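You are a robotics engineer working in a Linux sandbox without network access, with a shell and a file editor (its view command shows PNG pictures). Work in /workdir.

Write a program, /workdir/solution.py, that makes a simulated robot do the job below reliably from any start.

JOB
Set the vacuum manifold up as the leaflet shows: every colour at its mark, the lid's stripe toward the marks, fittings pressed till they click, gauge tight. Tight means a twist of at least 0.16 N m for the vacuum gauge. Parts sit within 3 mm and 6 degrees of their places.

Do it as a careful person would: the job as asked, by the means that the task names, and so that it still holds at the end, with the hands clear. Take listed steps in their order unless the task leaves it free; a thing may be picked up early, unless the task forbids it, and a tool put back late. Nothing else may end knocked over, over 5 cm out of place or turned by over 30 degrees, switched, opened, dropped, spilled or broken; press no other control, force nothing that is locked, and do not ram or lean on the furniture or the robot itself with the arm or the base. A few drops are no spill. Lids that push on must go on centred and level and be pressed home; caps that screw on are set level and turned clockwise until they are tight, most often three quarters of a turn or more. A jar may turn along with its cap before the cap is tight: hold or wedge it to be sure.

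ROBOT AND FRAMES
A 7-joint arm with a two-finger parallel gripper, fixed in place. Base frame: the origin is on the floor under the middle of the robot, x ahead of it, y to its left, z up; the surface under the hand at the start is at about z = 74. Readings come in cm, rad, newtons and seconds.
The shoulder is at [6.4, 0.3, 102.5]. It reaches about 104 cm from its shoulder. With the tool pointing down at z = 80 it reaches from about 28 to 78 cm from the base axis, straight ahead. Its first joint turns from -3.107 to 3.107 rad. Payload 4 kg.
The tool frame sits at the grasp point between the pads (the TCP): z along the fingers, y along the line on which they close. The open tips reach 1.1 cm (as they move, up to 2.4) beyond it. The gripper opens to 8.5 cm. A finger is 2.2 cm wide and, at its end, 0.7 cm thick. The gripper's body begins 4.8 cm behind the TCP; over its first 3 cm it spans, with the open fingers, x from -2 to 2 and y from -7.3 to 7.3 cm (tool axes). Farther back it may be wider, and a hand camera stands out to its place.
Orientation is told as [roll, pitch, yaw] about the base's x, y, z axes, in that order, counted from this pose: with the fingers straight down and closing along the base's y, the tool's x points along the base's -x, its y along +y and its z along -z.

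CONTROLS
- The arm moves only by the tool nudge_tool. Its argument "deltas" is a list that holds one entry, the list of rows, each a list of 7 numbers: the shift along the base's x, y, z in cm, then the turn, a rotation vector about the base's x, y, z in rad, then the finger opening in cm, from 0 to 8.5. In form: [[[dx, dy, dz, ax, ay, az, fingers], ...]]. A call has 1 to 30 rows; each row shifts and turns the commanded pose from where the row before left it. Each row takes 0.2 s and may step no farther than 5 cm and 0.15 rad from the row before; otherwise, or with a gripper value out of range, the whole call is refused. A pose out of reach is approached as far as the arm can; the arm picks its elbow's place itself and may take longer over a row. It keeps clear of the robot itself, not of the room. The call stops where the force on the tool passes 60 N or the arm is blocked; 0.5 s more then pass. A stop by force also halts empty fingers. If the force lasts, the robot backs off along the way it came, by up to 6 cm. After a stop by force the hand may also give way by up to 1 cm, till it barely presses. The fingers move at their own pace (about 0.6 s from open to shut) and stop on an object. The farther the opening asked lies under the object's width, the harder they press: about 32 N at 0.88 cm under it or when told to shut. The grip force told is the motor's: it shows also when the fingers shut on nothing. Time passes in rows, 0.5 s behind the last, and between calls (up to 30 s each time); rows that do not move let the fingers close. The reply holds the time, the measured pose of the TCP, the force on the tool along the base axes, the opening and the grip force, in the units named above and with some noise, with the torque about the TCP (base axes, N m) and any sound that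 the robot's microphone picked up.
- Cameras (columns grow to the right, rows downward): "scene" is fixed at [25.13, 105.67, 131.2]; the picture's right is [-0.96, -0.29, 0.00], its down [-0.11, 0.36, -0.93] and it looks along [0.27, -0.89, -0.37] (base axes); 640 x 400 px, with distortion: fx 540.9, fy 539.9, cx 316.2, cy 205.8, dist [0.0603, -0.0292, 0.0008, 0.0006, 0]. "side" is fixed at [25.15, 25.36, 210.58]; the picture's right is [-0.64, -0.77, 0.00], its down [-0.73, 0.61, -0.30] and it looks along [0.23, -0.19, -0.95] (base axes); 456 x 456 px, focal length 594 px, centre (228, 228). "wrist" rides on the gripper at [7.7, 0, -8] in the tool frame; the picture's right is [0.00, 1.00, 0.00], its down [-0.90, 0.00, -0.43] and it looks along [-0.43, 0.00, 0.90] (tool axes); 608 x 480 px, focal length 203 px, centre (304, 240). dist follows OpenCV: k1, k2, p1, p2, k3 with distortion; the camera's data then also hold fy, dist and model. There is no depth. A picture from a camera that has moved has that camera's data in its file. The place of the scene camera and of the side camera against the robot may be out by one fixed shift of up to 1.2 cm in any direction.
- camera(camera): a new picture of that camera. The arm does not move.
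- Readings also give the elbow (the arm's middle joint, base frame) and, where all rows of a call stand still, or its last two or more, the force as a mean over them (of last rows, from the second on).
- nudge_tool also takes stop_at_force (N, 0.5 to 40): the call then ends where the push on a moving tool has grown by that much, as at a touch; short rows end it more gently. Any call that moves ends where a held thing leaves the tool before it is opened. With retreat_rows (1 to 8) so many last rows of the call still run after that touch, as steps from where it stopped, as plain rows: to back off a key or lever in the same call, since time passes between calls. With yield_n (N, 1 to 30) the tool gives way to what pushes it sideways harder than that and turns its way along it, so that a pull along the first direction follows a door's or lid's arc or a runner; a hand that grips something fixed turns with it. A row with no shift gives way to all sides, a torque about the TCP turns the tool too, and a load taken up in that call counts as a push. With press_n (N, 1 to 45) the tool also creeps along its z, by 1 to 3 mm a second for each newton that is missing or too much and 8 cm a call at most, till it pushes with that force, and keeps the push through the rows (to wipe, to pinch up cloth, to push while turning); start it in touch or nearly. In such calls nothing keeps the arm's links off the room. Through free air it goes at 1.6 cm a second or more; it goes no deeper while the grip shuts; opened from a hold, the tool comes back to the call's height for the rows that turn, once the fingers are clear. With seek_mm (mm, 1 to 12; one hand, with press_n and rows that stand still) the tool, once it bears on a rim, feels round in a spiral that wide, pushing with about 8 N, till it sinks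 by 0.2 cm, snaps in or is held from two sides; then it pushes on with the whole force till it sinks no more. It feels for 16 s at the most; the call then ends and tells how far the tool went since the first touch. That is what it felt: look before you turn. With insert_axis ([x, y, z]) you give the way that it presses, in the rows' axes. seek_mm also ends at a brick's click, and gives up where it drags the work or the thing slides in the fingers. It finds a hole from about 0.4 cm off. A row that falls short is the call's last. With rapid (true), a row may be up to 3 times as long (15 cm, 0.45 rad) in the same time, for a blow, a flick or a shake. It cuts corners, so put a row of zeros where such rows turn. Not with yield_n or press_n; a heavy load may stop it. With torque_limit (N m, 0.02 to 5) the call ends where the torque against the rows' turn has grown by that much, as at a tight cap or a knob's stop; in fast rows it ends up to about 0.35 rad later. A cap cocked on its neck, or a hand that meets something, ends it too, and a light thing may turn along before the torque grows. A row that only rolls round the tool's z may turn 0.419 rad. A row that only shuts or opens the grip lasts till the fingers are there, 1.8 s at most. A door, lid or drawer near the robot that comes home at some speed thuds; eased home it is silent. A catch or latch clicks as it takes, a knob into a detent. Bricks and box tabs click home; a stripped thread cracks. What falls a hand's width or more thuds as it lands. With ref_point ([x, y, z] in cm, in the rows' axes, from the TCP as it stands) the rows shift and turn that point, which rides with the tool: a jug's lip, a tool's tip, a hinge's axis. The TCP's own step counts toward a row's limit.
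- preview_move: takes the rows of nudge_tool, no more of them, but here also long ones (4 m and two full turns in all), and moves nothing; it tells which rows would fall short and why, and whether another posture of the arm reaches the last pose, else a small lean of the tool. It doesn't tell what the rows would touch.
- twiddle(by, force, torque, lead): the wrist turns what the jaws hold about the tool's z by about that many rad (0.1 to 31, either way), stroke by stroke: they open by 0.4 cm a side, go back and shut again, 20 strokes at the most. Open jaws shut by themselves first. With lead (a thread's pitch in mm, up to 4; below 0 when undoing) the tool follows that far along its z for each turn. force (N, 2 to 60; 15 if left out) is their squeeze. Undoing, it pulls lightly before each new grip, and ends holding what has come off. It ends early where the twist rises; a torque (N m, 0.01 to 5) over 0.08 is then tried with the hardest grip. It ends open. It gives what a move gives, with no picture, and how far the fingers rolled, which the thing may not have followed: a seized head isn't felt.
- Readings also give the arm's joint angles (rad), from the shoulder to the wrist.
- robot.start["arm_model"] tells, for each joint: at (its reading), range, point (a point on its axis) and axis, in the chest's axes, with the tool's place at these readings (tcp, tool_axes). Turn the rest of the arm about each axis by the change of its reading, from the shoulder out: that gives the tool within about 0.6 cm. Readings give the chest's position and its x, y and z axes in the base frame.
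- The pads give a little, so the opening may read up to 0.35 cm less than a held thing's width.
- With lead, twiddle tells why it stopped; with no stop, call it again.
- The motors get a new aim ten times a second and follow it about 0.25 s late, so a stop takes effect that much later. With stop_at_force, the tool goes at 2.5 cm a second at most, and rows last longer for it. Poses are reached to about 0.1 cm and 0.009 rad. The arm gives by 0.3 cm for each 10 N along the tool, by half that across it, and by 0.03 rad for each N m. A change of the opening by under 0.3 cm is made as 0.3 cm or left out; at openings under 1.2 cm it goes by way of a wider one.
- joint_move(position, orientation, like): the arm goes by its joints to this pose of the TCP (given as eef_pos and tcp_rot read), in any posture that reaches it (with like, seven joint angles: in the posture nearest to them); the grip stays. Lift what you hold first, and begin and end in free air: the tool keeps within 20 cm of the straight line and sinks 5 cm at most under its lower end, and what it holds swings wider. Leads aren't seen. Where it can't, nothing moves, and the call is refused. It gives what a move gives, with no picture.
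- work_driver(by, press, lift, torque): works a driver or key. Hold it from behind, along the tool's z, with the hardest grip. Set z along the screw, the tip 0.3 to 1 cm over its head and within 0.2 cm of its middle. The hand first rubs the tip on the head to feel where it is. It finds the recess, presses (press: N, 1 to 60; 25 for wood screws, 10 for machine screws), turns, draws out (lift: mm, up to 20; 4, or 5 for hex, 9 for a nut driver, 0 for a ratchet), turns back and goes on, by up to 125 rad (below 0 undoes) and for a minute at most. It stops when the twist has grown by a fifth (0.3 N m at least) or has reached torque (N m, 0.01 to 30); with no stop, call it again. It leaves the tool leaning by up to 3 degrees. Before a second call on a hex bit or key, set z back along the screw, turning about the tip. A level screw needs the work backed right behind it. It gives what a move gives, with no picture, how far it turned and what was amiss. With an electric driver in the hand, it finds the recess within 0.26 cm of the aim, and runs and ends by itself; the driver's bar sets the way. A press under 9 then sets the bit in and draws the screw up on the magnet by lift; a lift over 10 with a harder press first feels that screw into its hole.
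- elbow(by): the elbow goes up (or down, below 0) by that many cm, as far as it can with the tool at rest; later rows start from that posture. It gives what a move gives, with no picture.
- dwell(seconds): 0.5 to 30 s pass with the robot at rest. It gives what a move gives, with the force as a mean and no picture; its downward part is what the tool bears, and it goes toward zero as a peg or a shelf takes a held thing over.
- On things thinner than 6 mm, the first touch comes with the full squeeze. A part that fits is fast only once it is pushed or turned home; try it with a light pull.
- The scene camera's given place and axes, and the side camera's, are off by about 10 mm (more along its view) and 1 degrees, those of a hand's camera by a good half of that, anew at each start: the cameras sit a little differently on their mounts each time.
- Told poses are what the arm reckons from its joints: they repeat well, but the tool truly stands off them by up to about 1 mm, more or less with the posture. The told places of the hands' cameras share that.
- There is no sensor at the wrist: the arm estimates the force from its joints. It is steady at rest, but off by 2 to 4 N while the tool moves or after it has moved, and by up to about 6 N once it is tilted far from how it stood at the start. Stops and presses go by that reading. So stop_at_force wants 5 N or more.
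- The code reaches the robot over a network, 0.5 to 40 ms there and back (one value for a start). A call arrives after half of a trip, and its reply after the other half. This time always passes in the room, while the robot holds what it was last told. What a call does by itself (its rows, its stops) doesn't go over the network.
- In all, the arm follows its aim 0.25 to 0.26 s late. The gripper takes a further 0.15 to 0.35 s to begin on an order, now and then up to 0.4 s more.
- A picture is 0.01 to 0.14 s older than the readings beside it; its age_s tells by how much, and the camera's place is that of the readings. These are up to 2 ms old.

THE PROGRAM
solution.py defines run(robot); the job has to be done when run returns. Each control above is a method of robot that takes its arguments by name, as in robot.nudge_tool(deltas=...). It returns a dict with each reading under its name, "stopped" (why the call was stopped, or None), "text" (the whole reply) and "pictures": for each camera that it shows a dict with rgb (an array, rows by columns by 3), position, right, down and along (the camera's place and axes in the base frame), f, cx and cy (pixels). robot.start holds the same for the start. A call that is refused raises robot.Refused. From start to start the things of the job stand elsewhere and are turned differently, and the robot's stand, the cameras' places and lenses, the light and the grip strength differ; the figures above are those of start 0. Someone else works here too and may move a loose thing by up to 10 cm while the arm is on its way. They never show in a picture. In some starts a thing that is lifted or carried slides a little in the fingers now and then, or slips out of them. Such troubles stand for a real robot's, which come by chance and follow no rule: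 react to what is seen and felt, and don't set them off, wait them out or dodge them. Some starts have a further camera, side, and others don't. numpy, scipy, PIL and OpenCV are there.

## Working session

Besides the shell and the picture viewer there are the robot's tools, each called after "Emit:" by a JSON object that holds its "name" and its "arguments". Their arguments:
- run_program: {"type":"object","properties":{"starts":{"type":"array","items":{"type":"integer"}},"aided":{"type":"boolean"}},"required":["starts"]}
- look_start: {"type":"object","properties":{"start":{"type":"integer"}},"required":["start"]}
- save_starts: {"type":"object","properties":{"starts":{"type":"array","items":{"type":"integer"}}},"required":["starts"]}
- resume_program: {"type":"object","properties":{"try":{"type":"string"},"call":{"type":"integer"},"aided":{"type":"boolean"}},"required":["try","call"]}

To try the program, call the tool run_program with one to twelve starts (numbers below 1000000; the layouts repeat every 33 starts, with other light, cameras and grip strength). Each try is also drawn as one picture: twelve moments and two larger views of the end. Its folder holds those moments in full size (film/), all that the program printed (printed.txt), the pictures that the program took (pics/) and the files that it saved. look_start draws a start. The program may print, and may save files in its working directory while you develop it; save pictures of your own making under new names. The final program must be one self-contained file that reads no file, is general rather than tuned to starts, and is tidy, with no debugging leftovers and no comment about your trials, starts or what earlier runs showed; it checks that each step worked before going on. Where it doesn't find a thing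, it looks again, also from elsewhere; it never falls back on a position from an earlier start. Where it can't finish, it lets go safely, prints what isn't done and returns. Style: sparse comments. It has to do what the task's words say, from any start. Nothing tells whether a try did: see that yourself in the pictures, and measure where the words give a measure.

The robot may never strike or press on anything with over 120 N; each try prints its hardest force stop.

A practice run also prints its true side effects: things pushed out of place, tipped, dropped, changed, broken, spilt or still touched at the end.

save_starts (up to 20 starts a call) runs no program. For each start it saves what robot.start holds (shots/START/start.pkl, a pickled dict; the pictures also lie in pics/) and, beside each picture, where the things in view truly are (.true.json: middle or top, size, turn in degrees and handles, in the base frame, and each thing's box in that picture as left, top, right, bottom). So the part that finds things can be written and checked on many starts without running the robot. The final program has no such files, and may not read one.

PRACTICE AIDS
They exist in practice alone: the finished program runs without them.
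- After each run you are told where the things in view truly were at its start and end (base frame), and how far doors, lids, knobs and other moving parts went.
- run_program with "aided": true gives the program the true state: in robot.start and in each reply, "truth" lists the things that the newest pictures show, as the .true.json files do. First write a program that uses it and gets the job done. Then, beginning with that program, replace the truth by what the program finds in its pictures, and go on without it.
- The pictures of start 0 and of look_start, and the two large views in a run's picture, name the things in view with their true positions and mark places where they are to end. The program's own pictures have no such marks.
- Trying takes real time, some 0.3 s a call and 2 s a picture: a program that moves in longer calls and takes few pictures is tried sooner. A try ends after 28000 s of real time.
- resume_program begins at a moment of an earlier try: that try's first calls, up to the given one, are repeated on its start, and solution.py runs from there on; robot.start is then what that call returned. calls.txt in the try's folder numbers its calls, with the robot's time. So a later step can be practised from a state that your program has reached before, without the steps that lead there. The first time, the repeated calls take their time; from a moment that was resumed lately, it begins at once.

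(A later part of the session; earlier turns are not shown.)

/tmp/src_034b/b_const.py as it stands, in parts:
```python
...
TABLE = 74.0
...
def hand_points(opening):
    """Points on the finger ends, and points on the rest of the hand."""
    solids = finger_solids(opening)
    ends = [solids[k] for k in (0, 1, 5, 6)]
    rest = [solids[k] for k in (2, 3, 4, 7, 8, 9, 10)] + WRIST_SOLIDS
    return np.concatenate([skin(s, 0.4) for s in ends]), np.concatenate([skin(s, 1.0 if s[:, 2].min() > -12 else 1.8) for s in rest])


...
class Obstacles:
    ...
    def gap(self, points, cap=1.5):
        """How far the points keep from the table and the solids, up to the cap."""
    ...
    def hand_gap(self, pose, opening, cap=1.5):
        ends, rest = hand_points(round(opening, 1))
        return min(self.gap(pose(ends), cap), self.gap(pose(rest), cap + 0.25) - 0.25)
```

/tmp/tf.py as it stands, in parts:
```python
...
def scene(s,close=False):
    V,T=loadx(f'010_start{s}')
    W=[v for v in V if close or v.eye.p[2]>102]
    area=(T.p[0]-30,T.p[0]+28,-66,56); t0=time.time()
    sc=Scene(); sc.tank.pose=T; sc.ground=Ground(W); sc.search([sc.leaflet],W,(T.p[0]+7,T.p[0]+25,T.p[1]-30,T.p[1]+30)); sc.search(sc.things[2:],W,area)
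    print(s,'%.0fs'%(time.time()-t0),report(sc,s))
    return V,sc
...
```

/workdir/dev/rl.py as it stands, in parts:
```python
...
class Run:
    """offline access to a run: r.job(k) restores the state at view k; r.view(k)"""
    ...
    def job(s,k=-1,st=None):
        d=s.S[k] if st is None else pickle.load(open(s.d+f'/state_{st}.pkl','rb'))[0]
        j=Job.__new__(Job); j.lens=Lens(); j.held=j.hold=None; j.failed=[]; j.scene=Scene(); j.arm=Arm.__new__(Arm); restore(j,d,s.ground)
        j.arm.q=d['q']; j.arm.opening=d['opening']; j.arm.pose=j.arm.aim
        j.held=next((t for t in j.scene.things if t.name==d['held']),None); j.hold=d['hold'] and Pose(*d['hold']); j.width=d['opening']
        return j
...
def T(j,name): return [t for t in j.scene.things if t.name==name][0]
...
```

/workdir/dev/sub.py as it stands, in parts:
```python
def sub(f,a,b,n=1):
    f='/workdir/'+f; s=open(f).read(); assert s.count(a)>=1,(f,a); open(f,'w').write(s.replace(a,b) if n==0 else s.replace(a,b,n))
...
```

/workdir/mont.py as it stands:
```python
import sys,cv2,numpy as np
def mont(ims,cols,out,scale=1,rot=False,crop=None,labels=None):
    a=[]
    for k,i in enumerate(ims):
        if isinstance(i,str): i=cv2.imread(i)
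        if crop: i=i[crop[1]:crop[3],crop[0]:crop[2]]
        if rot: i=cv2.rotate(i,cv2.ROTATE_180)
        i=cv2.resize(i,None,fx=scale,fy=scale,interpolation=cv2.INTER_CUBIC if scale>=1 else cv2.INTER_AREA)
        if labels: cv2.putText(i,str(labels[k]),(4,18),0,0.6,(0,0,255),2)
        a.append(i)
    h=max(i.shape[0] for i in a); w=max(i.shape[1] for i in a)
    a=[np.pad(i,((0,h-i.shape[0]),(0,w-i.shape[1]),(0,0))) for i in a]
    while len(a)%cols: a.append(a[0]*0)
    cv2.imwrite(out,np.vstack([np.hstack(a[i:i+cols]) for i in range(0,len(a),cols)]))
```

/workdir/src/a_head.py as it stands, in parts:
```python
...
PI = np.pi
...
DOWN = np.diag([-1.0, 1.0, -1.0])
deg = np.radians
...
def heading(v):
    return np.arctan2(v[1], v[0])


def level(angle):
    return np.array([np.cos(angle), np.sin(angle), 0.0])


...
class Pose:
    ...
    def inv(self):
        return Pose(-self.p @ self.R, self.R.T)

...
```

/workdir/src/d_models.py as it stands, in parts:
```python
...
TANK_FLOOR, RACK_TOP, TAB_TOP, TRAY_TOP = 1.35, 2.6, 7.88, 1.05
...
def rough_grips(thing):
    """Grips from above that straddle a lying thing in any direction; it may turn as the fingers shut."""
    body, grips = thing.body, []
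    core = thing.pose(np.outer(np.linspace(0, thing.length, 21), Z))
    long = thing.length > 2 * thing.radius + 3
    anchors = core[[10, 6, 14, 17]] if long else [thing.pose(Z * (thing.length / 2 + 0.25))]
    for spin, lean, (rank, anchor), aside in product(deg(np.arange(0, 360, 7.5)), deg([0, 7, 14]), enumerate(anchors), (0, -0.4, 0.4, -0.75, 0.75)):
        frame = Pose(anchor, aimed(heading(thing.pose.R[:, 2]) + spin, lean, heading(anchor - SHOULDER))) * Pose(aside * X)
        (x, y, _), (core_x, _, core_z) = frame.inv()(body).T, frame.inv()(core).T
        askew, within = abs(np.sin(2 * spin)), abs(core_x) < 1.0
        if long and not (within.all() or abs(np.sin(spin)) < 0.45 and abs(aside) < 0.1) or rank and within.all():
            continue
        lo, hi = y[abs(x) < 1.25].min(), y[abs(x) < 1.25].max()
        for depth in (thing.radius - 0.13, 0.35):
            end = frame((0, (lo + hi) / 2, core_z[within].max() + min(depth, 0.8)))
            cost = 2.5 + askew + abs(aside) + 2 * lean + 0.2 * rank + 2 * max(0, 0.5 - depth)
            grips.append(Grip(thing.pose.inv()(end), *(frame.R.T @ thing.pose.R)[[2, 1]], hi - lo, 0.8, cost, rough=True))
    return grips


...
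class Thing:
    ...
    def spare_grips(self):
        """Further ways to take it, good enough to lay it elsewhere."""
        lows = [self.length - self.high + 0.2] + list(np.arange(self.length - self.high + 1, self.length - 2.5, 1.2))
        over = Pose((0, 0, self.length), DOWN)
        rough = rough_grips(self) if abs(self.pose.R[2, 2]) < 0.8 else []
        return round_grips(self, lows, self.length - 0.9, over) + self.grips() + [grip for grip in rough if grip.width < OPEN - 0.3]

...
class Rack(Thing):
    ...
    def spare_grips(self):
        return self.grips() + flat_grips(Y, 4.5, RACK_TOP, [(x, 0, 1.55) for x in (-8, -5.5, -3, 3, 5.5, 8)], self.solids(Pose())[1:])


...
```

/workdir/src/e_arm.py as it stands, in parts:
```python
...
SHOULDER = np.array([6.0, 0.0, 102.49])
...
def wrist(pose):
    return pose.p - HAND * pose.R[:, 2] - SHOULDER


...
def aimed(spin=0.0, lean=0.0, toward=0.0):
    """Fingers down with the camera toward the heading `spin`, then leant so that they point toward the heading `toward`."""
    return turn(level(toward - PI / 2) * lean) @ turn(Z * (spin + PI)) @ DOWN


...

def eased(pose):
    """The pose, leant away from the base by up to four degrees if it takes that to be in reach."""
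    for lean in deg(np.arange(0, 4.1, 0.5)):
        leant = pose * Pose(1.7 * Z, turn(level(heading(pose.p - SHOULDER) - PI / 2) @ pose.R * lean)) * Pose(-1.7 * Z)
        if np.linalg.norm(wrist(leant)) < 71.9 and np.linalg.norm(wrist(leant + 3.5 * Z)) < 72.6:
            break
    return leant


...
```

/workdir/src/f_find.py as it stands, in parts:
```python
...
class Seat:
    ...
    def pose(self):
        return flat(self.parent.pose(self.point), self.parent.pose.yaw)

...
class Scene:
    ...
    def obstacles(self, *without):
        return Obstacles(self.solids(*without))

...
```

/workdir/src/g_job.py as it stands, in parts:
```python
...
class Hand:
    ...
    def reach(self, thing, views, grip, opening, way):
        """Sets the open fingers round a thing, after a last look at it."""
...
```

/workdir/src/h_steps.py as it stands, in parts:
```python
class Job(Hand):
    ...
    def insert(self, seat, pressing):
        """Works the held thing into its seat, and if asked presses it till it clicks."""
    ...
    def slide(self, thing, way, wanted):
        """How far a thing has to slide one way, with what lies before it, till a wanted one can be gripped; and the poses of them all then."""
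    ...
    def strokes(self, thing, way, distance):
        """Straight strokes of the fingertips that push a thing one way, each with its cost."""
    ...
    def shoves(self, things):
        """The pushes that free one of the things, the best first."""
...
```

```bash
cd /workdir; sed -n 260,500p src/h_steps.py; cat src/z_main.py; cat dev/z_run.py dev/z_dbg.py
```

```text
        totals = np.cumsum((0,) + angles)
        poses = [self.arm.aim * flat((0, 0, 0), -a) for a, b in zip(totals, totals[1:]) for a in np.linspace(a, b, 4)[1:]]
        return poses if track(self.arm.q, poses) is not None else None

    def see_wing(self, thing):
        """Takes a stopcock's pose from a picture of it between the open fingers, and sets these evenly round its head. Tells how far the wing is from the camera's side."""
        arm, floor = self.arm, thing.seat.pose.p[2]
        result = match_wing(thing, self.look(), np.r_[thing.pose.p[:2], floor + 0.08])
        log("  wing %.1f (was %.1f) score %.2f 0" % (np.degrees(result.pose.yaw), np.degrees(thing.pose.yaw), result.score), result.pose.p - arm.pose.p)  #DBG
        if result.score < 0.6:
            raise Setback("it is not between the fingers")
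        thing.pose = result.pose
        shift = np.r_[thing.pose.p[:2], floor + thing.lows[0] + 0.15] - arm.pose(Z * finger_tip(thing.width))
        self.move(arm.exact(arm.pose + np.clip(shift, -0.3, 0.3)), step=0.3)
        return wrap(thing.pose.yaw - arm.pose.yaw)

    def turn_wing(self, thing, grip):
        """Grips the stopcock between the open fingers by two facets of its head, and turns its wing toward the marks."""
        arm = self.arm
        for _ in range(3):
            aside = self.see_wing(thing)
            if abs(aside) < 0.6:
                break
            self.move(*next(filter(None, (self.rolls(aside - a * np.sign(aside)) for a in (0, FACET, 2 * PI))), [arm.aim]))
        else:
            raise Setback("its wing is not to be seen")
        yaw, error = thing.pose.yaw, self.wing_error(thing.pose)
        first = next((aside + k * FACET for k in sorted(range(-8, 9), key=abs) if self.rolls(aside + k * FACET, error + 0.05 * np.sign(error))), 0)
        self.move(*self.rolls(first))
        if abs(first) > 0.15 and abs(self.see_wing(thing)) > abs(aside):
            thing.pose = flat(thing.pose.p, yaw)
        self.move(*self.rolls((wrap(thing.pose.yaw - arm.pose.yaw) + FACET / 2) % FACET - FACET / 2) or [arm.aim])
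        self.shut(thing, grip)
        for _ in range(3):
            error = self.wing_error(arm.pose * self.hold)
            log("  turn %.1f" % np.degrees(error), "rel %.1f" % np.degrees(wrap(thing.pose.yaw - arm.pose.yaw)))  #DBG
            if abs(error) < 0.012:
                return
            self.move(*self.rolls(error) or [arm.aim])
        if abs(self.wing_error(arm.pose * self.hold)) > 0.04:
            raise Setback("its wing cannot be turned")

    def fasten(self, thing, views):
        """Takes a seated thing from above, and screws it tight or turns it right and presses it home."""
        grip = self.reach_from_above(thing, views)
        if thing in self.scene.stopcocks:
            self.turn_wing(thing, grip)
        else:
            self.shut(thing, grip)
        self.idle = self.arm.force
        fast = self.tighten() if thing is self.scene.gauge else self.press(thing.seat)
        self.let_go()
        if not fast:
            raise Setback("it does not go home")
        self.settle(thing)

    def settle(self, thing):
        """Notes that a thing is in its place for good."""
        if thing is self.scene.rack and np.cos(thing.pose.yaw - self.scene.tank.pose.yaw) < 0:
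            thing.pose = thing.pose * flat((0, 0, 0), PI)
        if thing is self.scene.lid:
            thing.pose = thing.seat.pose
        if thing.seat.depth == LUER:
            thing.pose = flat(thing.seat.pose.p - 0.05 * Z, thing.pose.yaw)
        thing.done = True

    def advance(self, thing):
        """Looks at a thing and does what it needs next."""
        scene, seat = self.scene, thing.seat
        views = self.find(thing)
        log("  at", thing.pose.p, thing.pose.R[:, 2], "yaw %.1f" % np.degrees(thing.pose.yaw), "merit %.2f" % thing.merit, "seat", seat.pose.p)  #DBG
        if not seat.holds(thing, thing.pose):
            if not (any(self.bring(thing, views, goal) for goal in self.goals(thing)) or self.shift(thing, views) or self.make_room(thing)):
                raise Setback("no grip")
        elif thing.keys and thing not in scene.tubes:
            self.fasten(thing, views)
        else:
            self.settle(thing)

    def hindrances(self, thing):
        """The fewest loose things that stand in the way of taking a thing."""
        loose = [t for t in self.scene.things if t.keys and t.pose and not t.done and t is not thing]
        alone = {t: Obstacles(t.solids(t.pose), -99) for t in loose if np.linalg.norm(t.centre - thing.centre) < 18}
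        options = []
        for grip, _ in self.takes(thing, thing.spare_grips(), loose):
            tools = [thing.pose * grip.pose + h * Z for h in (0, 1.5, 3.5)]
            if reachable(tools[0]):
                options.append([t for t in alone if min(alone[t].hand_gap(tool, min(grip.width + 0.4, OPEN), 0.3) for tool in tools) < 0.25])
        options.sort(key=len)
        return list(dict.fromkeys(t for option in options for t in option))

    def slide(self, thing, way, wanted):
        """How far a thing has to slide one way, with what lies before it, till a wanted one can be gripped; and the poses of them all then."""
        scene = self.scene
        lying, fixed = scene.lying, scene.obstacles(*scene.lying)
        poses = {t: t.pose for t in lying}
        moving, allowed = [thing], {t: min(0, fixed.gap(t.body + 0.2 * Z)) - 0.25 for t in lying}
        try:
            for distance in np.arange(1.0, 18):
                for t in moving:
                    t.pose += way
                    if fixed.gap(t.body + 0.2 * Z) < allowed[t] or scene.ground.margin(t.body).min() < 3:
                        return None
                    moving += [u for u in lying if u not in moving and Obstacles(t.solids(t.pose), -99).gap(u.body) < 0.5]
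                for t in set(moving) & set(wanted):
                    others = scene.obstacles(t)
                    if any(others.hand_gap(t.pose * g.pose + 0.4 * Z, g.width + 1) > 0.4 and reachable(t.pose * g.pose) for g in wanted[t]):
                        return distance + 0.7, {t: t.pose for t in moving}
        finally:
            for t in lying:
                t.pose = poses[t]

    def strokes(self, thing, way, distance):
        """Straight strokes of the fingertips that push a thing one way, each with its cost."""
        scene, middle = self.scene, thing.body.mean(0)
        fixed, everything, alone = scene.obstacles(*scene.lying), scene.obstacles(), Obstacles(thing.solids(thing.pose), -99)
        for spin, lean, aside, floor in product(range(4), deg([0, 7, 14]), (0, -0.4, 0.4, -0.8, 0.8), (TABLE, TABLE + TRAY_TOP)):
            R = aimed(heading(way) + spin * PI / 2, lean, heading(middle - SHOULDER))
            tool = Pose(middle + aside * np.cross(Z, way) - finger_tip(FORK) * R[:, 2], R)
            tool += (floor + 0.2 - tool(hand_points(FORK)[0])[:, 2].min()) * Z
            back = next((s for s in np.arange(0, 7, 0.3) if alone.hand_gap(tool + -s * way, FORK) > 0.5), 0)
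            start, end = tool + -back * way, tool + (distance + 0.6 - back) * way
            if back > 1 and reachable(start) and reachable(end):
                gaps = [everything.hand_gap(start + h * Z, FORK, 0.5) for h in (0, 1.5, 3.5)] + [fixed.hand_gap(pose, FORK, 0.5) for pose in sample([start, end], 1.0)]
                if min(gaps) > 0.18:
                    yield 0.2 * distance + abs(aside) + 2 * lean + 0.3 * (spin % 2) + 3 * max(0, 0.38 - min(gaps)) + floor - TABLE, start, end

    def shoves(self, things):
        """The pushes that free one of the things, the best first."""
        wanted = {t: sorted(rough_grips(t), key=lambda g: g.cost + (g.width > 4))[:60] for t in things if t in self.scene.lying}
        options = []
        for thing, angle in product(wanted, np.arange(16) * PI / 8 + (self.scene.parts_tray.pose or Pose()).yaw):
            distance, after = self.slide(thing, level(angle), wanted) or (0, None)
            if after:
                options += [(cost + 0.5 * len(after), start, end, after) for cost, start, end in self.strokes(thing, level(angle), distance)]
        return [option[1:] for option in sorted(options, key=lambda o: o[0]) if not self.shunned(option[1])]

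    def shove(self, things):
        """Pushes things along with the fingertips to where one of them can be gripped."""
        arm = self.arm
        for start, end, after in self.shoves(things)[:30]:
            for way, _ in plans(arm.q, arm.aim, start + 3.5 * Z, self.clearance(FORK), [start, end, end + 3.5 * Z]):
                log("  shove", [t.name for t in after], start.p, end.p - start.p)  #DBG
                self.failed.append(start)
                self.set_fingers(FORK)
                self.move(*way)
                self.move(arm.exact(start + 1.2 * Z), step=1.2)
                self.move(arm.exact(start), step=0.3, stop_at_force=8)
                arm.move(arm.exact(end), step=0.5, stop_at_force=10)
                log("  shoved", arm.pose.p - end.p, arm.force, arm.stopped)  #DBG
                self.move(arm.aim + 0.4 * unit(start.p - end.p), step=0.4)
                self.move(arm.aim + 4 * Z, step=1.5)
                for thing, pose in after.items():
                    thing.pose = pose + (arm.pose.p - end.p) * (1, 1, 0)
                return True
        return False

    def make_room(self, thing):
        """Moves a loose thing out of the way of another, or else pushes them to where there is room."""
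        queue = self.hindrances(thing)
        log("  hindered by", [t.name for t in queue])  #DBG
        for other in queue:
            standing = other in self.scene.columns and other.upright
            if standing or self.takes(other, other.spare_grips()):
                views = self.find(other)
                if any(self.bring(other, views, hole) for hole in self.holes(other, thing)) if standing else self.shift(other, views):
                    return True
            queue += [t for t in self.hindrances(other) if t not in queue and t is not thing]
        return self.shove([thing] + queue)

    def easiest(self, things):
        known = sorted((t for t in things if t.pose), key=lambda t: (not t.seat.holds(t, t.pose), not t.upright))
        tests = (lambda t: t.upright or self.takes(t, t.grips()), lambda t: self.takes(t, t.spare_grips()))
        return next((t for test in tests for t in known if test(t)), (known + things)[0])

    def work(self, things):
        """Installs the things of one step, the easiest first. Tells whether all are in."""
        trouble = Counter()
        while True:
            todo = [t for t in things if not t.done and t.seat.ready and trouble[t] < TRIES]
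            if not todo:
                return all(t.done for t in things)
            least = min(trouble[t] for t in todo)
            thing = self.easiest([t for t in todo if trouble[t] < least + 1])
            trouble[thing] += 0.2
            try:
                log(thing.name, "trouble %.1f" % trouble[thing])  #DBG
                self.advance(thing)
                mark(self, thing.name + " True") if thing.done else 0  #DBG
            except self.troubles as setback:
                log("  SETBACK", setback if isinstance(setback, Setback) else traceback.format_exc())  #DBG
                trouble[thing] += 2 if not thing.pose else 1
                self.recover()

    def put_back(self):
        """Returns the held thing to where it was taken, or else sets it down where it is."""
        arm = self.arm
        try:
            home = self.held.pose * self.hold.inv()
            if np.linalg.norm((home.p - arm.pose.p)[:2]) > 1:
                self.rise(arm.aim.p[2] + 3)
                home = self.carry(Target([self.held.pose], self.lifted))
            self.set_down(home)
        except Setback:
            if self.holding():
                lowest = (arm.pose * self.hold)(self.held.hull())[:, 2].min()
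                arm.move(arm.pose + (TABLE - lowest) * Z, step=0.4, stop_at_force=6)
                self.let_go()

    def recover(self):
        """Frees the hand after a setback."""
        arm = self.arm
        if self.holding():
            with suppress(*self.troubles):
                self.put_back()
        if self.held:
            self.held.pose = self.held.last = None
        self.held, self.hold = None, None
        arm.stay(1, grip=max(arm.grip, arm.opening + 0.6))
        with suppress(*self.troubles):
            self.rise(min(arm.pose.p[2] + 7, 100))

    def begin(self):
        """Finds the things. Tells whether that worked."""
        for strict in (True, True, False, False):
            try:
                self.survey(strict)
                return True
            except self.troubles:
                log("  SETBACK", traceback.format_exc())  #DBG
                self.recover()
        return False

    def end(self):
        with suppress(*self.troubles):
            self.rest()
        left = [thing.name for step in self.scene.steps for thing in step if not thing.done]
        print("Not done: " + ", ".join(left) if left else "The manifold is set up.")


def run(robot):
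    job = Job(robot)
    if job.begin():
        for things in job.scene.steps:
            if not job.work(things):
                break
    job.end()
def run(robot):
    job = begin(robot, RESUME)
    try:
        if not RESUME:
            job.begin(); mark(job, "survey")
            log("missing", [t.name for t in job.scene.things if not t.pose])
        for k, things in enumerate(job.scene.steps):
            if str(k + 1) in str(UPTO) and not job.work(things):
                for t in things:
                    if not t.done: mark(job, t.name + " False")
                if k in (1, 3): break
        job.end(); mark(job, "end")
    except Exception:
        log(traceback.format_exc()); print(traceback.format_exc()[-150:])
import pickle, time, os, traceback
np.set_printoptions(precision=2, suppress=True, linewidth=250)
_T0 = time.time(); _S = dict(calls=0, clock=0, views=[])
def log(*a):
    with open("log.txt", "a") as f: print("%4d %5.0f" % (_S["calls"], _S["clock"]), *[np.array(x).round(2) if isinstance(x, tuple) else x for x in a], file=f)
class Spy:
    def __init__(s, robot): s.r = robot; s.start = robot.start; s.Refused = robot.Refused
    def __getattr__(s, name):
        def call(**kw):
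            _S["calls"] += 1; r = getattr(s.r, name)(**kw); _S["clock"] = r.get("clock", _S["clock"])
            if name == "camera": _S["truth"] = r.get("truth")
            with open("replies.txt", "a") as f: print(_S["calls"], name, {k: v for k, v in kw.items() if k != "deltas"}, len(kw.get("deltas", [[]])[0]), r["text"].replace("\n", " | "), file=f)
            return r
        return call
def state(job):
    P = lambda p: None if p is None else (p.p, p.R)
    g = job.scene.ground
    return dict(calls=_S["calls"], truth=_S.get("truth"), mount=P(job.lens.mount), table=job.lens.table, things={t.name: (P(t.pose), t.merit, t.done) for t in job.scene.things},
                held=job.held and job.held.name, hold=P(job.hold), opening=job.arm.opening, q=job.arm.q, aim=P(job.arm.aim), rounds=job.rounds,
                offset=np.median(job.lens.offsets, 0))
def restore(job, d, ground=None):
    P = lambda p: None if p is None else Pose(*p)
    job.lens.mount, job.lens.table, job.rounds = P(d["mount"]), d["table"], d["rounds"]
    for t in job.scene.things:
        p, t.merit, t.done = d["things"][t.name]; t.pose = P(p)
    if ground: job.scene.ground = Ground.__new__(Ground); job.scene.ground.__dict__ = ground
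    job.arm.aim = P(d["aim"]); job.arm.grip = min(d["opening"], 8.5)
_look = Hand.look
def look(self):
    v = _look(self); _S["views"].append(state(self)); pickle.dump(_S["views"], open("views.pkl", "wb")); log("  look", len(_S["views"]) - 1); return v
Hand.look = look
def mark(job, name):
    if not job.lens.offsets: return
    pickle.dump((state(job), job.scene.ground.__dict__), open("state_%d.pkl" % _S["calls"], "wb")); log("MARK", name, "real %.0f" % (time.time() - _T0))
def begin(robot, resume=None):
    job = Job(Spy(robot))
    if resume:
        d, g = pickle.load(open(resume, "rb")); restore(job, d, g); _S["calls"] = d["calls"]
    return job

KNOWN={'clock','eef_pos','tcp_rot','force','torque','opening','gripper_force','joint angles','elbow',"joints allow a turn about the tool's z of",'chest position','chest axes','text','pictures','mean force','truth'}
```

```bash
cd /workdir; cat /tmp/d1.py; cat dev/rl.py | head -60; cat lg.sh sm.sh; nproc; free -g
```

```text
import sys; sys.path.insert(0,'/workdir/dev')
from rl import *
import lib; lib.log=log
r=Run('035_start37')
for k in (140,155):
    j=r.job(k); t=T(j,'yellow stopcock')
    if k==155: t.pose=Pose((60.14,47.71,74.61),t.pose.R)
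    print(t.pose.p,t.pose.R[:,2],t.pose.R[:,0], j.scene.parts_tray.pose.inv()(t.centre))
    g=t.spare_grips(); tk=j.takes(t,g); print(len(g),len(tk),[(x.rough,round(x.width,1),round(x.cost,1),o) for x,o in tk[:6]])
    ob=j.scene.obstacles(t)
    rg=[x for x in g if x.rough]; gaps=[ob.hand_gap(t.pose*x.pose,x.width+0.35,0.8) for x in rg]
    for i in np.argsort(gaps)[::-1][:6]: p=t.pose*rg[i].pose; print('  %.2f w%.1f'%(gaps[i],rg[i].width),p.p,p.R[:,2],p.R[:,1],'d%.1f'%np.linalg.norm(wrist(p)))
    print('rests',len(j.rests(t)))
from lib import *
import json
exec(compile(open('/workdir/dev/z_dbg.py').read().split('_look =')[0].replace('def log(','def _log('),'dbg','exec'),globals())
np.set_printoptions(precision=2,suppress=True,linewidth=200)
def log(*a): print(*a)
import lib
class Run:
    """offline access to a run: r.job(k) restores the state at view k; r.view(k)"""
    def __init__(s,name):
        s.d=glob.glob(f'/workdir/runs/{name}')[0]; s.S=pickle.load(open(s.d+'/views.pkl','rb'))
        s.files=sorted(glob.glob(s.d+'/pics/*_wrist.png'),key=lambda f:int(os.path.basename(f).split('_')[0]))[-len(s.S):]
        st=sorted(glob.glob(s.d+'/state_*.pkl')); s.ground=pickle.load(open(st[0],'rb'))[1] if st else None
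        s.lens=Lens(); s.lens.mount=Pose(*s.S[-1]['mount']); s.lens.table=s.S[-1]['table']
    def view(s,k):
        j=json.load(open(s.files[k][:-4]+'.json')); j['rgb']=cv2.imread(s.files[k])[:,:,::-1]
        v=View(j,s.S[k]['opening'],s.lens); v.tool=v.tool.moved(s.S[k].get('offset',np.zeros(6))); return v
    def job(s,k=-1,st=None):
        d=s.S[k] if st is None else pickle.load(open(s.d+f'/state_{st}.pkl','rb'))[0]
        j=Job.__new__(Job); j.lens=Lens(); j.held=j.hold=None; j.failed=[]; j.scene=Scene(); j.arm=Arm.__new__(Arm); restore(j,d,s.ground)
        j.arm.q=d['q']; j.arm.opening=d['opening']; j.arm.pose=j.arm.aim
        j.held=next((t for t in j.scene.things if t.name==d['held']),None); j.hold=d['hold'] and Pose(*d['hold']); j.width=d['opening']
        return j
    def draw(s,k,centre=None,half=(130,100),zoom=2,st=None):
        v=s.view(k); j=s.job(k if st is None else st); it=[(t.model,v.tool*j.hold if t is j.held else t.pose) for t in j.scene.things if t.pose and t.model]
        if isinstance(centre,str): t=[t for t in j.scene.things if t.name==centre][0]; centre=v.tool(j.hold(t.pivot)) if t is j.held else t.centre
        if centre is None: centre=v.tool((0,0,2))
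        im=draw(v,it,centre,half,zoom); cv2.putText(im,str(k),(4,18),0,0.6,(0,0,255),2); return im
def T(j,name): return [t for t in j.scene.things if t.name==name][0]
if __name__=='__main__':
    # rl.py RUN cols zoom half centre|- views...
    r=Run(sys.argv[1]); z=float(sys.argv[3]); h=int(sys.argv[4]); c=None if sys.argv[5]=='-' else sys.argv[5]
    mont([r.draw(int(k.split(':')[0]),c,(h,int(h*.8)),z,int(k.split(':')[1]) if ':' in k else None) for k in sys.argv[6:]],int(sys.argv[2]),'/workdir/v/a.png')
#!/bin/bash
# lg.sh RUN [from] [n]
grep -v "  look" /workdir/runs/$1/log.txt | tail -n +${2:-1} | head -${3:-60} | cut -c1-${4:-200}
#!/bin/bash
# sm.sh RUNPREFIX : one line per start
for d in $(ls -d /workdir/runs/$1* | sort -V); do echo "$(basename $d): $(grep -h 'MARK\|SETBACK\|missing \[.*\]$\|HEARD\|Error' $d/log.txt | grep -v searched | cut -c12- | sed -E 's/MARK (.*) True real [0-9]+/+\1/; s/MARK (.*) False real [0-9]+/FAIL(\1)/; s/MARK survey real/S/; s/  SETBACK /!/; s/; the commanded.*//; s/stopped in row [0-9]+: //; s/  HEARD /~/; s/(red|yellow|green|blue|purple) (t|s|c)(ube|topcock|olumn)/\1\U\2/g; s/ellow|reen|lue|urple//g' | uniq -c | sed -E 's/^ *1 //; s/^ *([0-9]+) /\1x/' | tr '\n' ' ') [$(grep MARK $d/log.txt | tail -1 | awk '{print $NF}')s]"; done
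2
               total        used        free      shared  buff/cache   available
Mem:               3           0           3           0           0           3
Swap:              0           0           0
```

```bash
cd /workdir; sed -n 250,434p src/f_find.py
```

```text
    rolls = [Pose(R=turn(Z * a)) for a in np.arange(0, 6.2, PI / 3 if thing.spin > 0.1 else 7)]
    rough = [refine(thing, pose * roll, views[:3], blockers, (5, 3)) for pose in poses for roll in rolls]
    return max((refine(thing, f.pose, views[:3], blockers, (4, 3, 2, 1.5)) for f in sorted(rough, key=merit)[-2:]), key=merit)


def match_wing(thing, view, place):
    """The pose of a standing stopcock that is seen from close above, by the outline of its coloured body and wing."""
    middle = place + thing.pivot
    centre = view.project(middle)[0]
    rgb, free, share = (cv2.warpAffine(image, np.c_[4 * np.eye(2), 128 - 4 * centre], (256, 256), flags=cv2.INTER_CUBIC)
                        for image in (view.rgb, view.free.astype(np.float32), view.share(thing.colour)))
    grey = rgb.mean(2, keepdims=True)
    chroma = (rgb - grey) / (grey + 0.05)
    chroma -= np.median(chroma, (0, 1))
    tint = np.average(chroma[88:-88, 88:-88].reshape(-1, 3), 0, share[88:-88, 88:-88].ravel() + 1e-3)
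    image = np.clip((chroma @ tint - np.linalg.norm(np.cross(chroma, tint), axis=2)) / (tint @ tint), 0, 1).astype(np.float32)

    def match(yaw):
        drawing = np.zeros((192, 192), np.float32)
        for shape in (thing.model[k] for k in (1, 3, 2)):
            uv = (view.project(flat(place, yaw)(shape.points))[0] - centre) * 4 + 96
            cv2.fillConvexPoly(drawing, cv2.convexHull(np.int32(np.round(uv * 16))), float(shape.kind == thing.colour), shift=4)
        drawing = cv2.GaussianBlur(drawing, (0, 0), 3.5) * free[32:-32, 32:-32]
        _, score, _, at = cv2.minMaxLoc(cv2.matchTemplate(image, drawing, cv2.TM_CCOEFF_NORMED))
        return score, yaw, *at

    rough = max(map(match, deg(np.arange(0, 360, 10))))[1]
    fine = np.array([match(rough + a) for a in deg(np.arange(-10, 11))])
    score, yaw, *at = np.average(fine, 0, np.exp((fine[:, 0] - fine[:, 0].max()) / 0.002))
    return Fit(flat(view.on_plane(centre + (np.array(at) - 32) / 4, middle[2]) - thing.pivot, yaw), score, 100)


def band_vote(tube, pose, views):
    """How clearly the best side views show a standing tube's colour at this pose."""
    votes = [0.0]
    for view in views:
        ray = unit(pose.inv()(view.eye.p) - tube.pivot)
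        points = pose([0.75 * level(heading(ray) + a) + z * Z for a in (-0.7, 0, 0.7) for z in (5.5, 6.2, 6.9)])
        if ray[2] < 0.97 and view.sees(points).all():
            votes.append(float(view.match(tube.colour, view.project(points)[0]).mean()))
    return np.mean(sorted(votes)[-max(2, len(votes) // 2):])


class Target:
    """Poses to set a thing at, the height to come in at, and how far short of them it may be let go."""

    def __init__(self, poses, above=4.0, spare=0.0):
        self.poses, self.above, self.spare = poses, above, spare


class Seat:
    """A place on a parent thing: the point where a thing's origin ends, and how deep it sinks to get there."""

    def __init__(self, parent, point, depth, yaws=deg(np.arange(0, 360, 15)), spare=0.0):
        self.parent, self.point, self.depth, self.yaws, self.spare = parent, point, depth, yaws, spare

    @property
    def ready(self):
        return self.parent.done or not self.parent.seat

    @property
    def pose(self):
        return flat(self.parent.pose(self.point), self.parent.pose.yaw)

    def target(self):
        return Target([self.pose * flat((0, 0, 0), yaw) for yaw in self.yaws], self.depth + 1.6, self.spare)

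    def holds(self, thing, pose):
        if not self.ready:
            return False
        off = pose(thing.pivot) - self.pose(thing.pivot)
        turned = len(self.yaws) < 3 and np.abs(wrap(pose.yaw - self.pose.yaw - np.array(self.yaws))).min() > 0.06
        return pose.R[2, 2] > 0.93 and np.hypot(*off[:2]) < 0.5 and -0.9 < off[2] < 0.45 and not turned


class Scene:
    """All the things of the job and where they were last seen."""

    def __init__(self):
        self.tank, self.leaflet, self.parts_tray, self.lid_tray = Tank("tank"), Leaflet("leaflet"), PartsTray("parts tray"), LidTray("lid tray")
        self.gauge, self.rack, self.lid, self.plug = Gauge("gauge"), Rack("rack"), Lid("lid"), Plug("plug")
        self.tubes, self.stopcocks, self.columns = ([kind(c) for c in COLOURS] for kind in (Tube, Stopcock, Column))
        self.things = [self.tank, self.leaflet, self.parts_tray, self.lid, self.rack, self.lid_tray, self.gauge, *self.tubes, *self.columns, *self.stopcocks, self.plug]
        self.ground = None
        x = dict(zip(ORDER, PLACES))
        self.gauge.seat = Seat(self.tank, GAUGE_PORT - 0.5 * Z, 0.5)
        self.rack.seat = Seat(self.tank, (0, 0, TANK_FLOOR), RIM_Z - TANK_FLOOR, (0, PI))
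        self.lid.seat = Seat(self.tank, (0, 0, RIM_Z - LIP), LIP, (0,))
        for tube in self.tubes:
            tube.seat = Seat(self.rack, (x[tube.colour], 0, 0.35), RACK_TOP - 0.35, spare=1.6)
        for fitting in self.stopcocks + [self.plug]:
            fitting.seat = Seat(self.lid, (x[fitting.colour], 0, PORT_TOP - LUER), LUER)
        for column, stopcock in zip(self.columns, self.stopcocks):
            column.seat = Seat(stopcock, (0, 0, stopcock.length - LUER), LUER)
        self.steps = [[self.gauge], [self.rack], self.tubes, [self.lid], self.stopcocks + [self.plug], self.columns]

    @property
    def lying(self):
        return [t for t in self.things if t.keys and t.pose and not t.upright]

    def solids(self, *without):
        return [solid for t in self.things if (t.pose or t.last) and t not in without for solid in t.solids(t.pose or t.last)]

    def blockers(self, *without):
        return [solid for t in self.things if t.pose and t not in without for solid in t.opaque(t.pose)]

    def obstacles(self, *without):
        return Obstacles(self.solids(*without))

    def place(self, thing, pose):
        """Gives a thing a new pose; what is mounted on it goes along."""
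        for other in self.things:
            if other.rides_on(thing) and other is not thing:
                other.pose = pose * (thing.pose.inv() * other.pose)
        thing.pose = pose

    def refit(self, thing, views, reaches=(4, 3, 2, 1.5)):
        blockers = in_the_way(self.blockers(thing), views, thing.centre, thing.length * 0.7) if thing.keys else self.blockers(thing)
        return refine(thing, thing.pose, views, blockers, reaches)

    def credible(self, thing, result, without=(), keen=0.0):
        """Whether a fit is good, and for a small thing: whether it rests on something without sinking into it."""
        good = merit(result) > thing.least - max(keen, 0.12 * bool(thing.keys and thing.seat.holds(thing, result.pose)))
        if not good or not thing.keys:
            return good
        others = self.obstacles(thing, *without)
        axis = result.pose(np.outer(np.linspace(0, 1, 11), Z) * thing.length)
        return others.gap(axis[6:10]) > 0.3 and others.gap(axis, 4) < thing.radius + 0.8

    def search(self, things, views, area, keen=0.0):
        """Looks for things within an area (x0, x1, y0, y1). Sets the poses of those it finds, and gives the others."""
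        missing = list(things)

        def take(thing, result):
            if thing in missing and self.credible(thing, result, missing, keen):
                thing.pose, thing.merit = result.pose, merit(result)
                missing.remove(thing)

        for thing in [t for t in things if not t.keys]:
            covers = [s for t in (self.lid, self.rack) if t.pose and t not in missing and thing is self.lid_tray for s in t.opaque(t.pose)]
            poses = sweep(thing, views, area, self.ground, covers)
            fits = [refine(thing, pose, best_views(views, pose.p, count=4), covers, (8, 6, 4, 3, 2)) for pose in poses] if thing.model else [Fit(poses[0], 1, 100)]
            best = max(fits, key=merit)
            take(thing, along_row(thing, best, best_views(views, best.pose.p, count=4)) if thing in (self.lid, self.rack) else best)
        votes = [(band_vote(tube, slot, views), tube, slot) for tube in missing if tube in self.tubes for slot in self.slots(tube)]
        for vote, tube, slot in sorted(votes, key=lambda v: -v[0]):
            take(tube, Fit(slot, vote, 100))
        for kind, key_of in self.keyed(missing):
            wanted = [t for t in key_of if t in missing]
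            taken, blockers = self.solids(*missing), self.blockers(*missing)
            if not wanted:
                continue
            alike = self.tank.flats(kind) + (blockers if kind not in HUES else [
                s for t in self.things if t.pose and t not in missing and (t.colour == kind or t is self.leaflet) for s in t.solids(t.pose)])
            rest = [unexplained(view, kind, alike, self.ground) for view in views]
            spots = seeds(rest, kind, area, self.ground, taken, blockers, 0.5 * min(t.radius for t in wanted), 2 + len(wanted))
            fits = [[fit_at(t, seed, key_of[t], views, blockers) for seed in spots] +
                    [fit_at(t, pose(t.pivot), t.pivot, views, blockers, [pose]) for pose in self.expected(t)
                     if likeness(t, pose.p[None], pose.R[None, :, 2], best_views(views, pose(t.pivot), blockers), blockers, 0.05)[0] > 0.63] for t in wanted]
            print("FITS", kind, [[(np.round(f.pose(t.pivot)).astype(int).tolist(), "%.2f %.2f %.2f" % (f.edges, f.like, merit(f))) for f in row if merit(f) > 0.3] for t, row in zip(wanted, fits)]) if "VERBOSE" in globals() else 0  #DBG
            choices = [[(t, f) for f in row if self.credible(t, f, missing, keen)] + [None] for t, row in zip(wanted, fits)]
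            sets = [[c for c in choice if c] for choice in product(*choices)]
            apart = [s for s in sets if all(np.linalg.norm(f.pose(key_of[t]) - g.pose(key_of[u])) > 1.2 for (t, f), (u, g) in combinations(s, 2))]
            for thing, result in max(apart, key=lambda s: sum(merit(f) - 0.25 + 0.08 * t.stays(f.pose) for t, f in s)):
                take(thing, result)
        return missing

    def slots(self, thing):
        """The poses in which a small thing can stand in the holes of its tray."""
        tray = self.lid_tray if thing in (self.plug, self.gauge) else self.parts_tray
        return [tray.pose * Pose(point) for point in thing.slots if tray.pose]

    def slotted(self, thing, pose):
        return pose.R[2, 2] > 0.97 and any(np.linalg.norm(pose(thing.pivot) - slot(thing.pivot)) < 0.5 for slot in self.slots(thing))

    def expected(self, thing):
        return self.slots(thing) + [pose for pose in (thing.pose or thing.last, thing.seat.ready and thing.seat.pose) if pose]

    def keyed(self, things):
        """The small things in groups that share a kind of surface to look for."""
        groups = {}
        for thing in things:
            for kind, key in thing.keys:
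                groups.setdefault((kind, thing is self.gauge), {})[thing] = key
        return [(kind, group) for (kind, _), group in groups.items()]
```

```bash
cd /workdir/dev; python3 rl.py 035_start37 2 2 130 "yellow stopcock" 140 141 154 155; python3 /tmp/d1.py; /workdir/lg.sh 035_start37 1 2000 160 | grep -n "yellow stopcock trouble" | head
```

```text
[60.3  47.69 75.03] [ 1.   -0.   -0.02] [-0.01  0.45 -0.89] [16.24 12.07  1.04]
1868 0 []
  -0.15 w3.2 [62.15 48.12 76.98] [-0. -0. -1.] [-0.92  0.39 -0.  ] d74.1
  -0.15 w3.2 [62.15 48.12 76.98] [-0. -0. -1.] [ 0.92 -0.39  0.  ] d74.1
  -0.16 w3.1 [62.23 48.1  76.99] [-0. -0. -1.] [-0.86  0.5  -0.  ] d74.2
  -0.16 w3.1 [62.23 48.1  76.99] [-0. -0. -1.] [ 0.86 -0.5   0.  ] d74.2
  -0.16 w3.3 [62.15 48.46 76.98] [-0. -0. -1.] [-0.97  0.26 -0.  ] d74.4
  -0.16 w3.3 [62.15 48.46 76.98] [-0. -0. -1.] [ 0.97 -0.26  0.  ] d74.4
rests 24
[60.14 47.71 74.61] [ 1.   -0.02  0.  ] [ 0.02  0.91 -0.41] [15.96 12.11  0.64]
1728 0 []
  0.21 w3.2 [61.75 48.42 76.62] [-0. -0. -1.] [ 1.   -0.02  0.  ] d74.0
  0.21 w3.2 [61.75 48.42 76.62] [-0. -0. -1.] [-1.    0.02 -0.  ] d74.0
  0.16 w3.2 [61.75 48.42 76.49] [-0. -0. -1.] [ 1.   -0.02  0.  ] d74.0
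  0.16 w3.2 [61.75 48.42 76.49] [-0. -0. -1.] [-1.    0.02 -0.  ] d74.0
  -0.02 w3.3 [61.51 48.24 76.5 ] [ 0.09  0.08 -0.99] [-0.99 -0.1  -0.1 ] d69.9
  -0.04 w3.3 [61.51 48.24 76.5 ] [ 0.09  0.08 -0.99] [0.99 0.1  0.1 ] d69.9
rests 24
396: 648  1056 yellow stopcock trouble 0.2
403: 656  1079 yellow stopcock trouble 1.4
410: 662  1091 yellow stopcock trouble 2.6
417: 668  1102 yellow stopcock trouble 3.8
431: 693  1142 yellow stopcock trouble 4.0
438: 705  1177 yellow stopcock trouble 4.2
446: 717  1201 yellow stopcock trouble 4.4
457: 733  1228 yellow stopcock trouble 4.6
465: 745  1250 yellow stopcock trouble 4.8
474: 756  1270 yellow stopcock trouble 6.0
```

View /workdir/v/a.png

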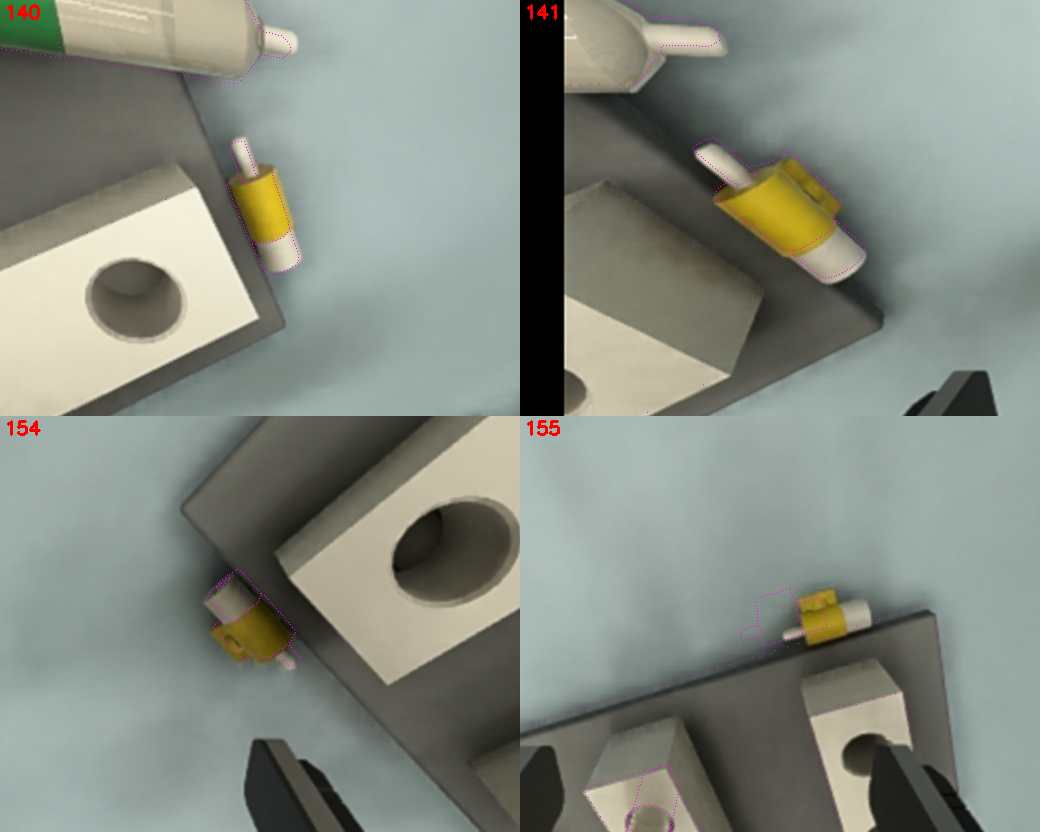

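```bash
cd /workdir/dev; cat sub.py; python3 - <<'E'
from sub import *
sub(D,'''    for spin, lean, (rank, anchor), aside in product(deg(np.arange(0, 360, 7.5)), deg([0, 7, 14]), enumerate(anchors), (0, -0.4, 0.4, -0.75, 0.75)):
        frame = Pose(anchor, aimed(heading(thing.pose.R[:, 2]) + spin, lean, heading(anchor - SHOULDER))) * Pose(aside * X)
''','''    for spin, (lean, toward), (rank, anchor), aside in product(deg(np.arange(0, 360, 7.5)), leanings(thing.centre), enumerate(anchors), (0, -0.45, 0.45, -0.85, 0.85)):
        frame = Pose(anchor, aimed(heading(thing.pose.R[:, 2]) + spin, lean, toward)) * Pose(aside * X)
''')
sub(E,'''def eased(pose):''','''def leanings(point):
    """Leans of a hand that comes from above, each with the heading that it points toward; more of them for a point at the edge of the reach."""
    far = np.linalg.norm(wrist(Pose(point + 2 * Z, DOWN))) > 71
    return [(0, 0), *product(deg([3.5, 7, 10, 14] if far else [7, 14]), heading(point - SHOULDER) + deg([0, -45, 45] if far else [0]))]


def eased(pose):''')
sub(H,'''        for spin, lean, aside, floor in product(range(4), deg([0, 7, 14]), (0, -0.4, 0.4, -0.8, 0.8), (TABLE, TABLE + TRAY_TOP)):
            R = aimed(heading(way) + spin * PI / 2, lean, heading(middle - SHOULDER))
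''','''        floors = [floor for floor in (TABLE, TABLE + TRAY_TOP) if floor < middle[2]]
        for spin, (lean, toward), aside, floor in product(range(4), leanings(middle), (0, -0.45, 0.45, -0.9, 0.9), floors):
            R = aimed(heading(way) + spin * PI / 2, lean, toward)
''')
E
cat >> /tmp/d1.py <<'E'
    t0=time.time(); sh=j.shoves([t]); print('shoves',len(sh),time.time()-t0,[(s.p,e.p-s.p,s.R[:,2]) for s,e,a in sh[:3]])
E
time python3 /tmp/d1.py
```

```text
def sub(f,a,b,n=1):
    f='/workdir/'+f; s=open(f).read(); assert s.count(a)>=1,(f,a); open(f,'w').write(s.replace(a,b) if n==0 else s.replace(a,b,n))
def between_(f,a,b,new):
    f='/workdir/'+f; s=open(f).read(); i=s.index(a); j=s.index(b,i) if b else len(s); open(f,'w').write(s[:i]+new+s[j:])
A,B,C,D,E,F,G,H=['src/'+n+'.py' for n in 'a_head b_const c_vision d_models e_arm f_find g_job h_steps'.split()]
[60.3  47.69 75.03] [ 1.   -0.   -0.02] [-0.01  0.45 -0.89] [16.24 12.07  1.04]
6668 0 []
  -0.10 w3.3 [61.96 48.57 76.8 ] [ 0.12 -0.01 -0.99] [ 0.96 -0.26  0.12] d71.7
  -0.10 w3.3 [61.89 48.58 76.71] [ 0.17 -0.01 -0.98] [ 0.95 -0.26  0.17] d70.5
  -0.10 w3.3 [62.06 48.57 76.89] [ 0.06 -0.   -1.  ] [-0.96  0.26 -0.06] d73.1
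  -0.11 w2.8 [62.1  48.49 76.71] [ 0.24 -0.02 -0.97] [-0.89  0.38 -0.23] d69.2
  -0.11 w2.8 [62.1  48.49 76.71] [ 0.24 -0.02 -0.97] [ 0.89 -0.38  0.23] d69.2
  -0.11 w3.3 [61.96 48.57 76.8 ] [ 0.12 -0.01 -0.99] [-0.96  0.26 -0.12] d71.7
rests 24
shoves 0 14.334097862243652 []
[60.14 47.71 74.61] [ 1.   -0.02  0.  ] [ 0.02  0.91 -0.41] [15.96 12.11  0.64]
6528 0 []
  0.28 w3.2 [61.75 48.52 76.62] [-0. -0. -1.] [ 1.   -0.02  0.  ] d74.1
  0.28 w3.2 [61.75 48.52 76.62] [-0. -0. -1.] [-1.    0.02 -0.  ] d74.1
  0.24 w3.2 [61.75 48.52 76.49] [-0. -0. -1.] [ 1.   -0.02  0.  ] d74.1
  0.24 w3.2 [61.75 48.52 76.49] [-0. -0. -1.] [-1.    0.02 -0.  ] d74.1
  0.24 w3.2 [61.64 48.53 76.51] [ 0.06 -0.   -1.  ] [-1.    0.02 -0.06] d72.7
  0.24 w3.2 [61.64 48.53 76.51] [ 0.06 -0.   -1.  ] [ 1.   -0.02  0.06] d72.7
rests 24
shoves 0 12.301644325256348 []
real	0m46.114s
user	0m45.767s
sys	0m0.131s
```

```bash
cd /workdir/dev; /workdir/lg.sh 035_start37 396 45 170; cat > /tmp/d2.py <<'E'
import sys; sys.path.insert(0,'/workdir/dev')
from rl import *
import lib; lib.log=log
r=Run('035_start37')
j=r.job(155); t=T(j,'yellow stopcock'); t.pose=Pose((60.14,47.71,74.61),t.pose.R)
ob=j.scene.obstacles(t)
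print([(u.name,j.scene.parts_tray.pose.inv()(u.centre)) for u in j.scene.things if u.pose and np.linalg.norm(u.centre-t.centre)<12])
rg=[x for x in t.spare_grips() if x.rough and np.linalg.norm(wrist(t.pose*x.pose))<72]; gaps=[ob.hand_gap(t.pose*x.pose,x.width+0.35,0.8) for x in rg]
for i in np.argsort(gaps)[::-1][:6]:
    p=t.pose*rg[i].pose; e,re_=hand_points(round(rg[i].width+.35,1)); print('  %.2f w%.1f'%(gaps[i],rg[i].width),p.p,p.R[:,2],p.R[:,1],'d%.1f'%np.linalg.norm(wrist(p)), 'ends %.2f rest %.2f low %.2f'%(ob.gap(p(e)),ob.gap(p(re_)),p(e)[:,2].min()))
wanted={t: sorted(rough_grips(t), key=lambda g: g.cost + (g.width > 4))[:60]}
for a in np.arange(16)*PI/8+j.scene.parts_tray.pose.yaw:
    s=j.slide(t,level(a),wanted); print('%.0f'%np.degrees(a), s and s[0], s and len(list(j.strokes(t,level(a),s[0]))))
E
python3 /tmp/d2.py
```

```text
 648  1056 yellow stopcock trouble 0.2
 654  1071   refit parts tray 0.84 42 [ 0.08  0.07 -0.  ]
 654  1071   refit green column 0.70 249 [0.03 0.03 0.03]
 654  1071   refit yellow stopcock 0.67 259 [-0.14 -0.14  0.37]
 654  1071   at [60.42 47.81 74.96] [ 1.   -0.01  0.02] yaw 85.0 merit 0.67 seat [61.03 13.29 85.49]
 654  1071   hindered by []
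 654  1071   SETBACK no grip
 656  1079 yellow stopcock trouble 1.4
 660  1082   refit parts tray 0.50 45 [-0.09  0.14 -0.  ]
 660  1082   refit green column 0.74 283 [-0.03 -0.01  0.05]
 660  1082   refit yellow stopcock 0.84 255 [-0.12 -0.11  0.02]
 660  1082   at [60.3  47.69 75.03] [ 1.   -0.   -0.02] yaw 91.7 merit 0.84 seat [61.03 13.29 85.49]
 660  1082   hindered by []
 660  1082   SETBACK no grip
 662  1091 yellow stopcock trouble 2.6
 666  1094   refit parts tray 0.57 48 [-0.09  0.16 -0.  ]
 666  1094   refit green column 0.67 294 [-0.03  0.05 -0.05]
 666  1094   refit yellow stopcock 0.84 255 [0.04 0.04 0.25]
 666  1094   at [60.33 47.73 75.27] [ 1.   -0.01 -0.01] yaw 91.1 merit 0.84 seat [61.03 13.29 85.49]
 666  1094   hindered by []
 666  1094   SETBACK no grip
 668  1102 yellow stopcock trouble 3.8
 672  1105   refit parts tray 0.78 60 [ 0.07  0.01 -0.  ]
 672  1105   refit green column 0.71 267 [ 0.05 -0.01  0.  ]
 672  1105   refit yellow stopcock 0.88 239 [-0.06  0.03  0.07]
 672  1105   at [60.27 47.76 75.33] [ 1.   -0.   -0.01] yaw 90.7 merit 0.88 seat [61.03 13.29 85.49]
 672  1105   hindered by ['green column']
 676  1114   refit parts tray 0.64 201 [-0.01  0.13 -0.  ]
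 676  1114   refit yellow column 0.23 6 [-0.08 -0.07 -0.01]
 676  1114   refit green column 0.67 451 [ 0.06 -0.02  0.  ]
 676  1114   refit yellow stopcock 0.88 129 [ 0.12 -0.02 -0.26]
 676  1114   grip cost 3.00 open 8.11 lean 0 [0.34 0.81 3.65] axis [ 0.26 -0.97 -0.04] tried 1
 680  1124   last look 0.63 91 aside 0.07, all 0.71 [-0.01  0.01  0.  ]
 683  1127   at grip [ 0.02  0.04 -0.05] [0.5 0.9 0.3] None
 684  1128   shut 6.95 of 7.01 39.4 [ 1.   1.1 -0.6] None
 693  1142 yellow stopcock trouble 4.0
 697  1149   refit parts tray 0.74 90 [ 0.04 -0.14  0.  ]
 697  1149   refit yellow stopcock 0.88 255 [-0.04 -0.    0.19]
 697  1149   at [60.35 47.74 75.3 ] [ 1.   -0.01 -0.02] yaw 92.5 merit 0.88 seat [61.03 13.29 85.49]
 697  1149   hindered by []
 697  1149   shove ['yellow stopcock'] [62.79 50.07 77.85] [-0.9  -2.12  0.  ]
 703  1175   shoved [-0.04  0.03  0.09] [ 1.1  1.9 -0.5] None
 705  1177 yellow stopcock trouble 4.2
 710  1183   refit parts tray 0.67 29 [ 0.08 -0.26 -0.  ]
 710  1183   refit yellow stopcock 0.53 195 [ 0.01  0.72 -0.65]
[('yellow column', array([8.08, 8.42, 5.94])), ('yellow stopcock', array([15.96, 12.11,  0.64]))]
  0.07 w3.3 [61.49 48.34 76.54] [ 0.09  0.08 -0.99] [-0.99 -0.1  -0.1 ] d70.0 ends 0.07 rest 0.43 low 73.91
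  0.06 w3.3 [61.58 48.41 76.45] [ 0.05  0.04 -1.  ] [-0.99 -0.11 -0.05] d72.0 ends 0.06 rest 0.33 low 73.97
  0.06 w3.3 [61.58 48.41 76.58] [ 0.05  0.04 -1.  ] [-0.99 -0.11 -0.05] d72.0 ends 0.06 rest 0.34 low 74.10
  0.05 w3.3 [61.58 48.41 76.45] [ 0.05  0.04 -1.  ] [0.99 0.11 0.05] d72.0 ends 0.05 rest 0.33 low 73.97
  0.05 w3.3 [61.49 48.34 76.54] [ 0.09  0.08 -0.99] [0.99 0.1  0.1 ] d70.0 ends 0.05 rest 0.43 low 73.91
  0.05 w3.3 [61.58 48.41 76.58] [ 0.05  0.04 -1.  ] [0.99 0.11 0.05] d72.0 ends 0.05 rest 0.34 low 74.10
-0 None None
22 None None
45 2.7 0
67 1.7 0
90 1.7 0
112 2.7 0
135 2.7 0
157 3.7 0
180 None None
202 None None
225 None None
247 None None
270 None None
292 None None
315 None None
337 None None
```

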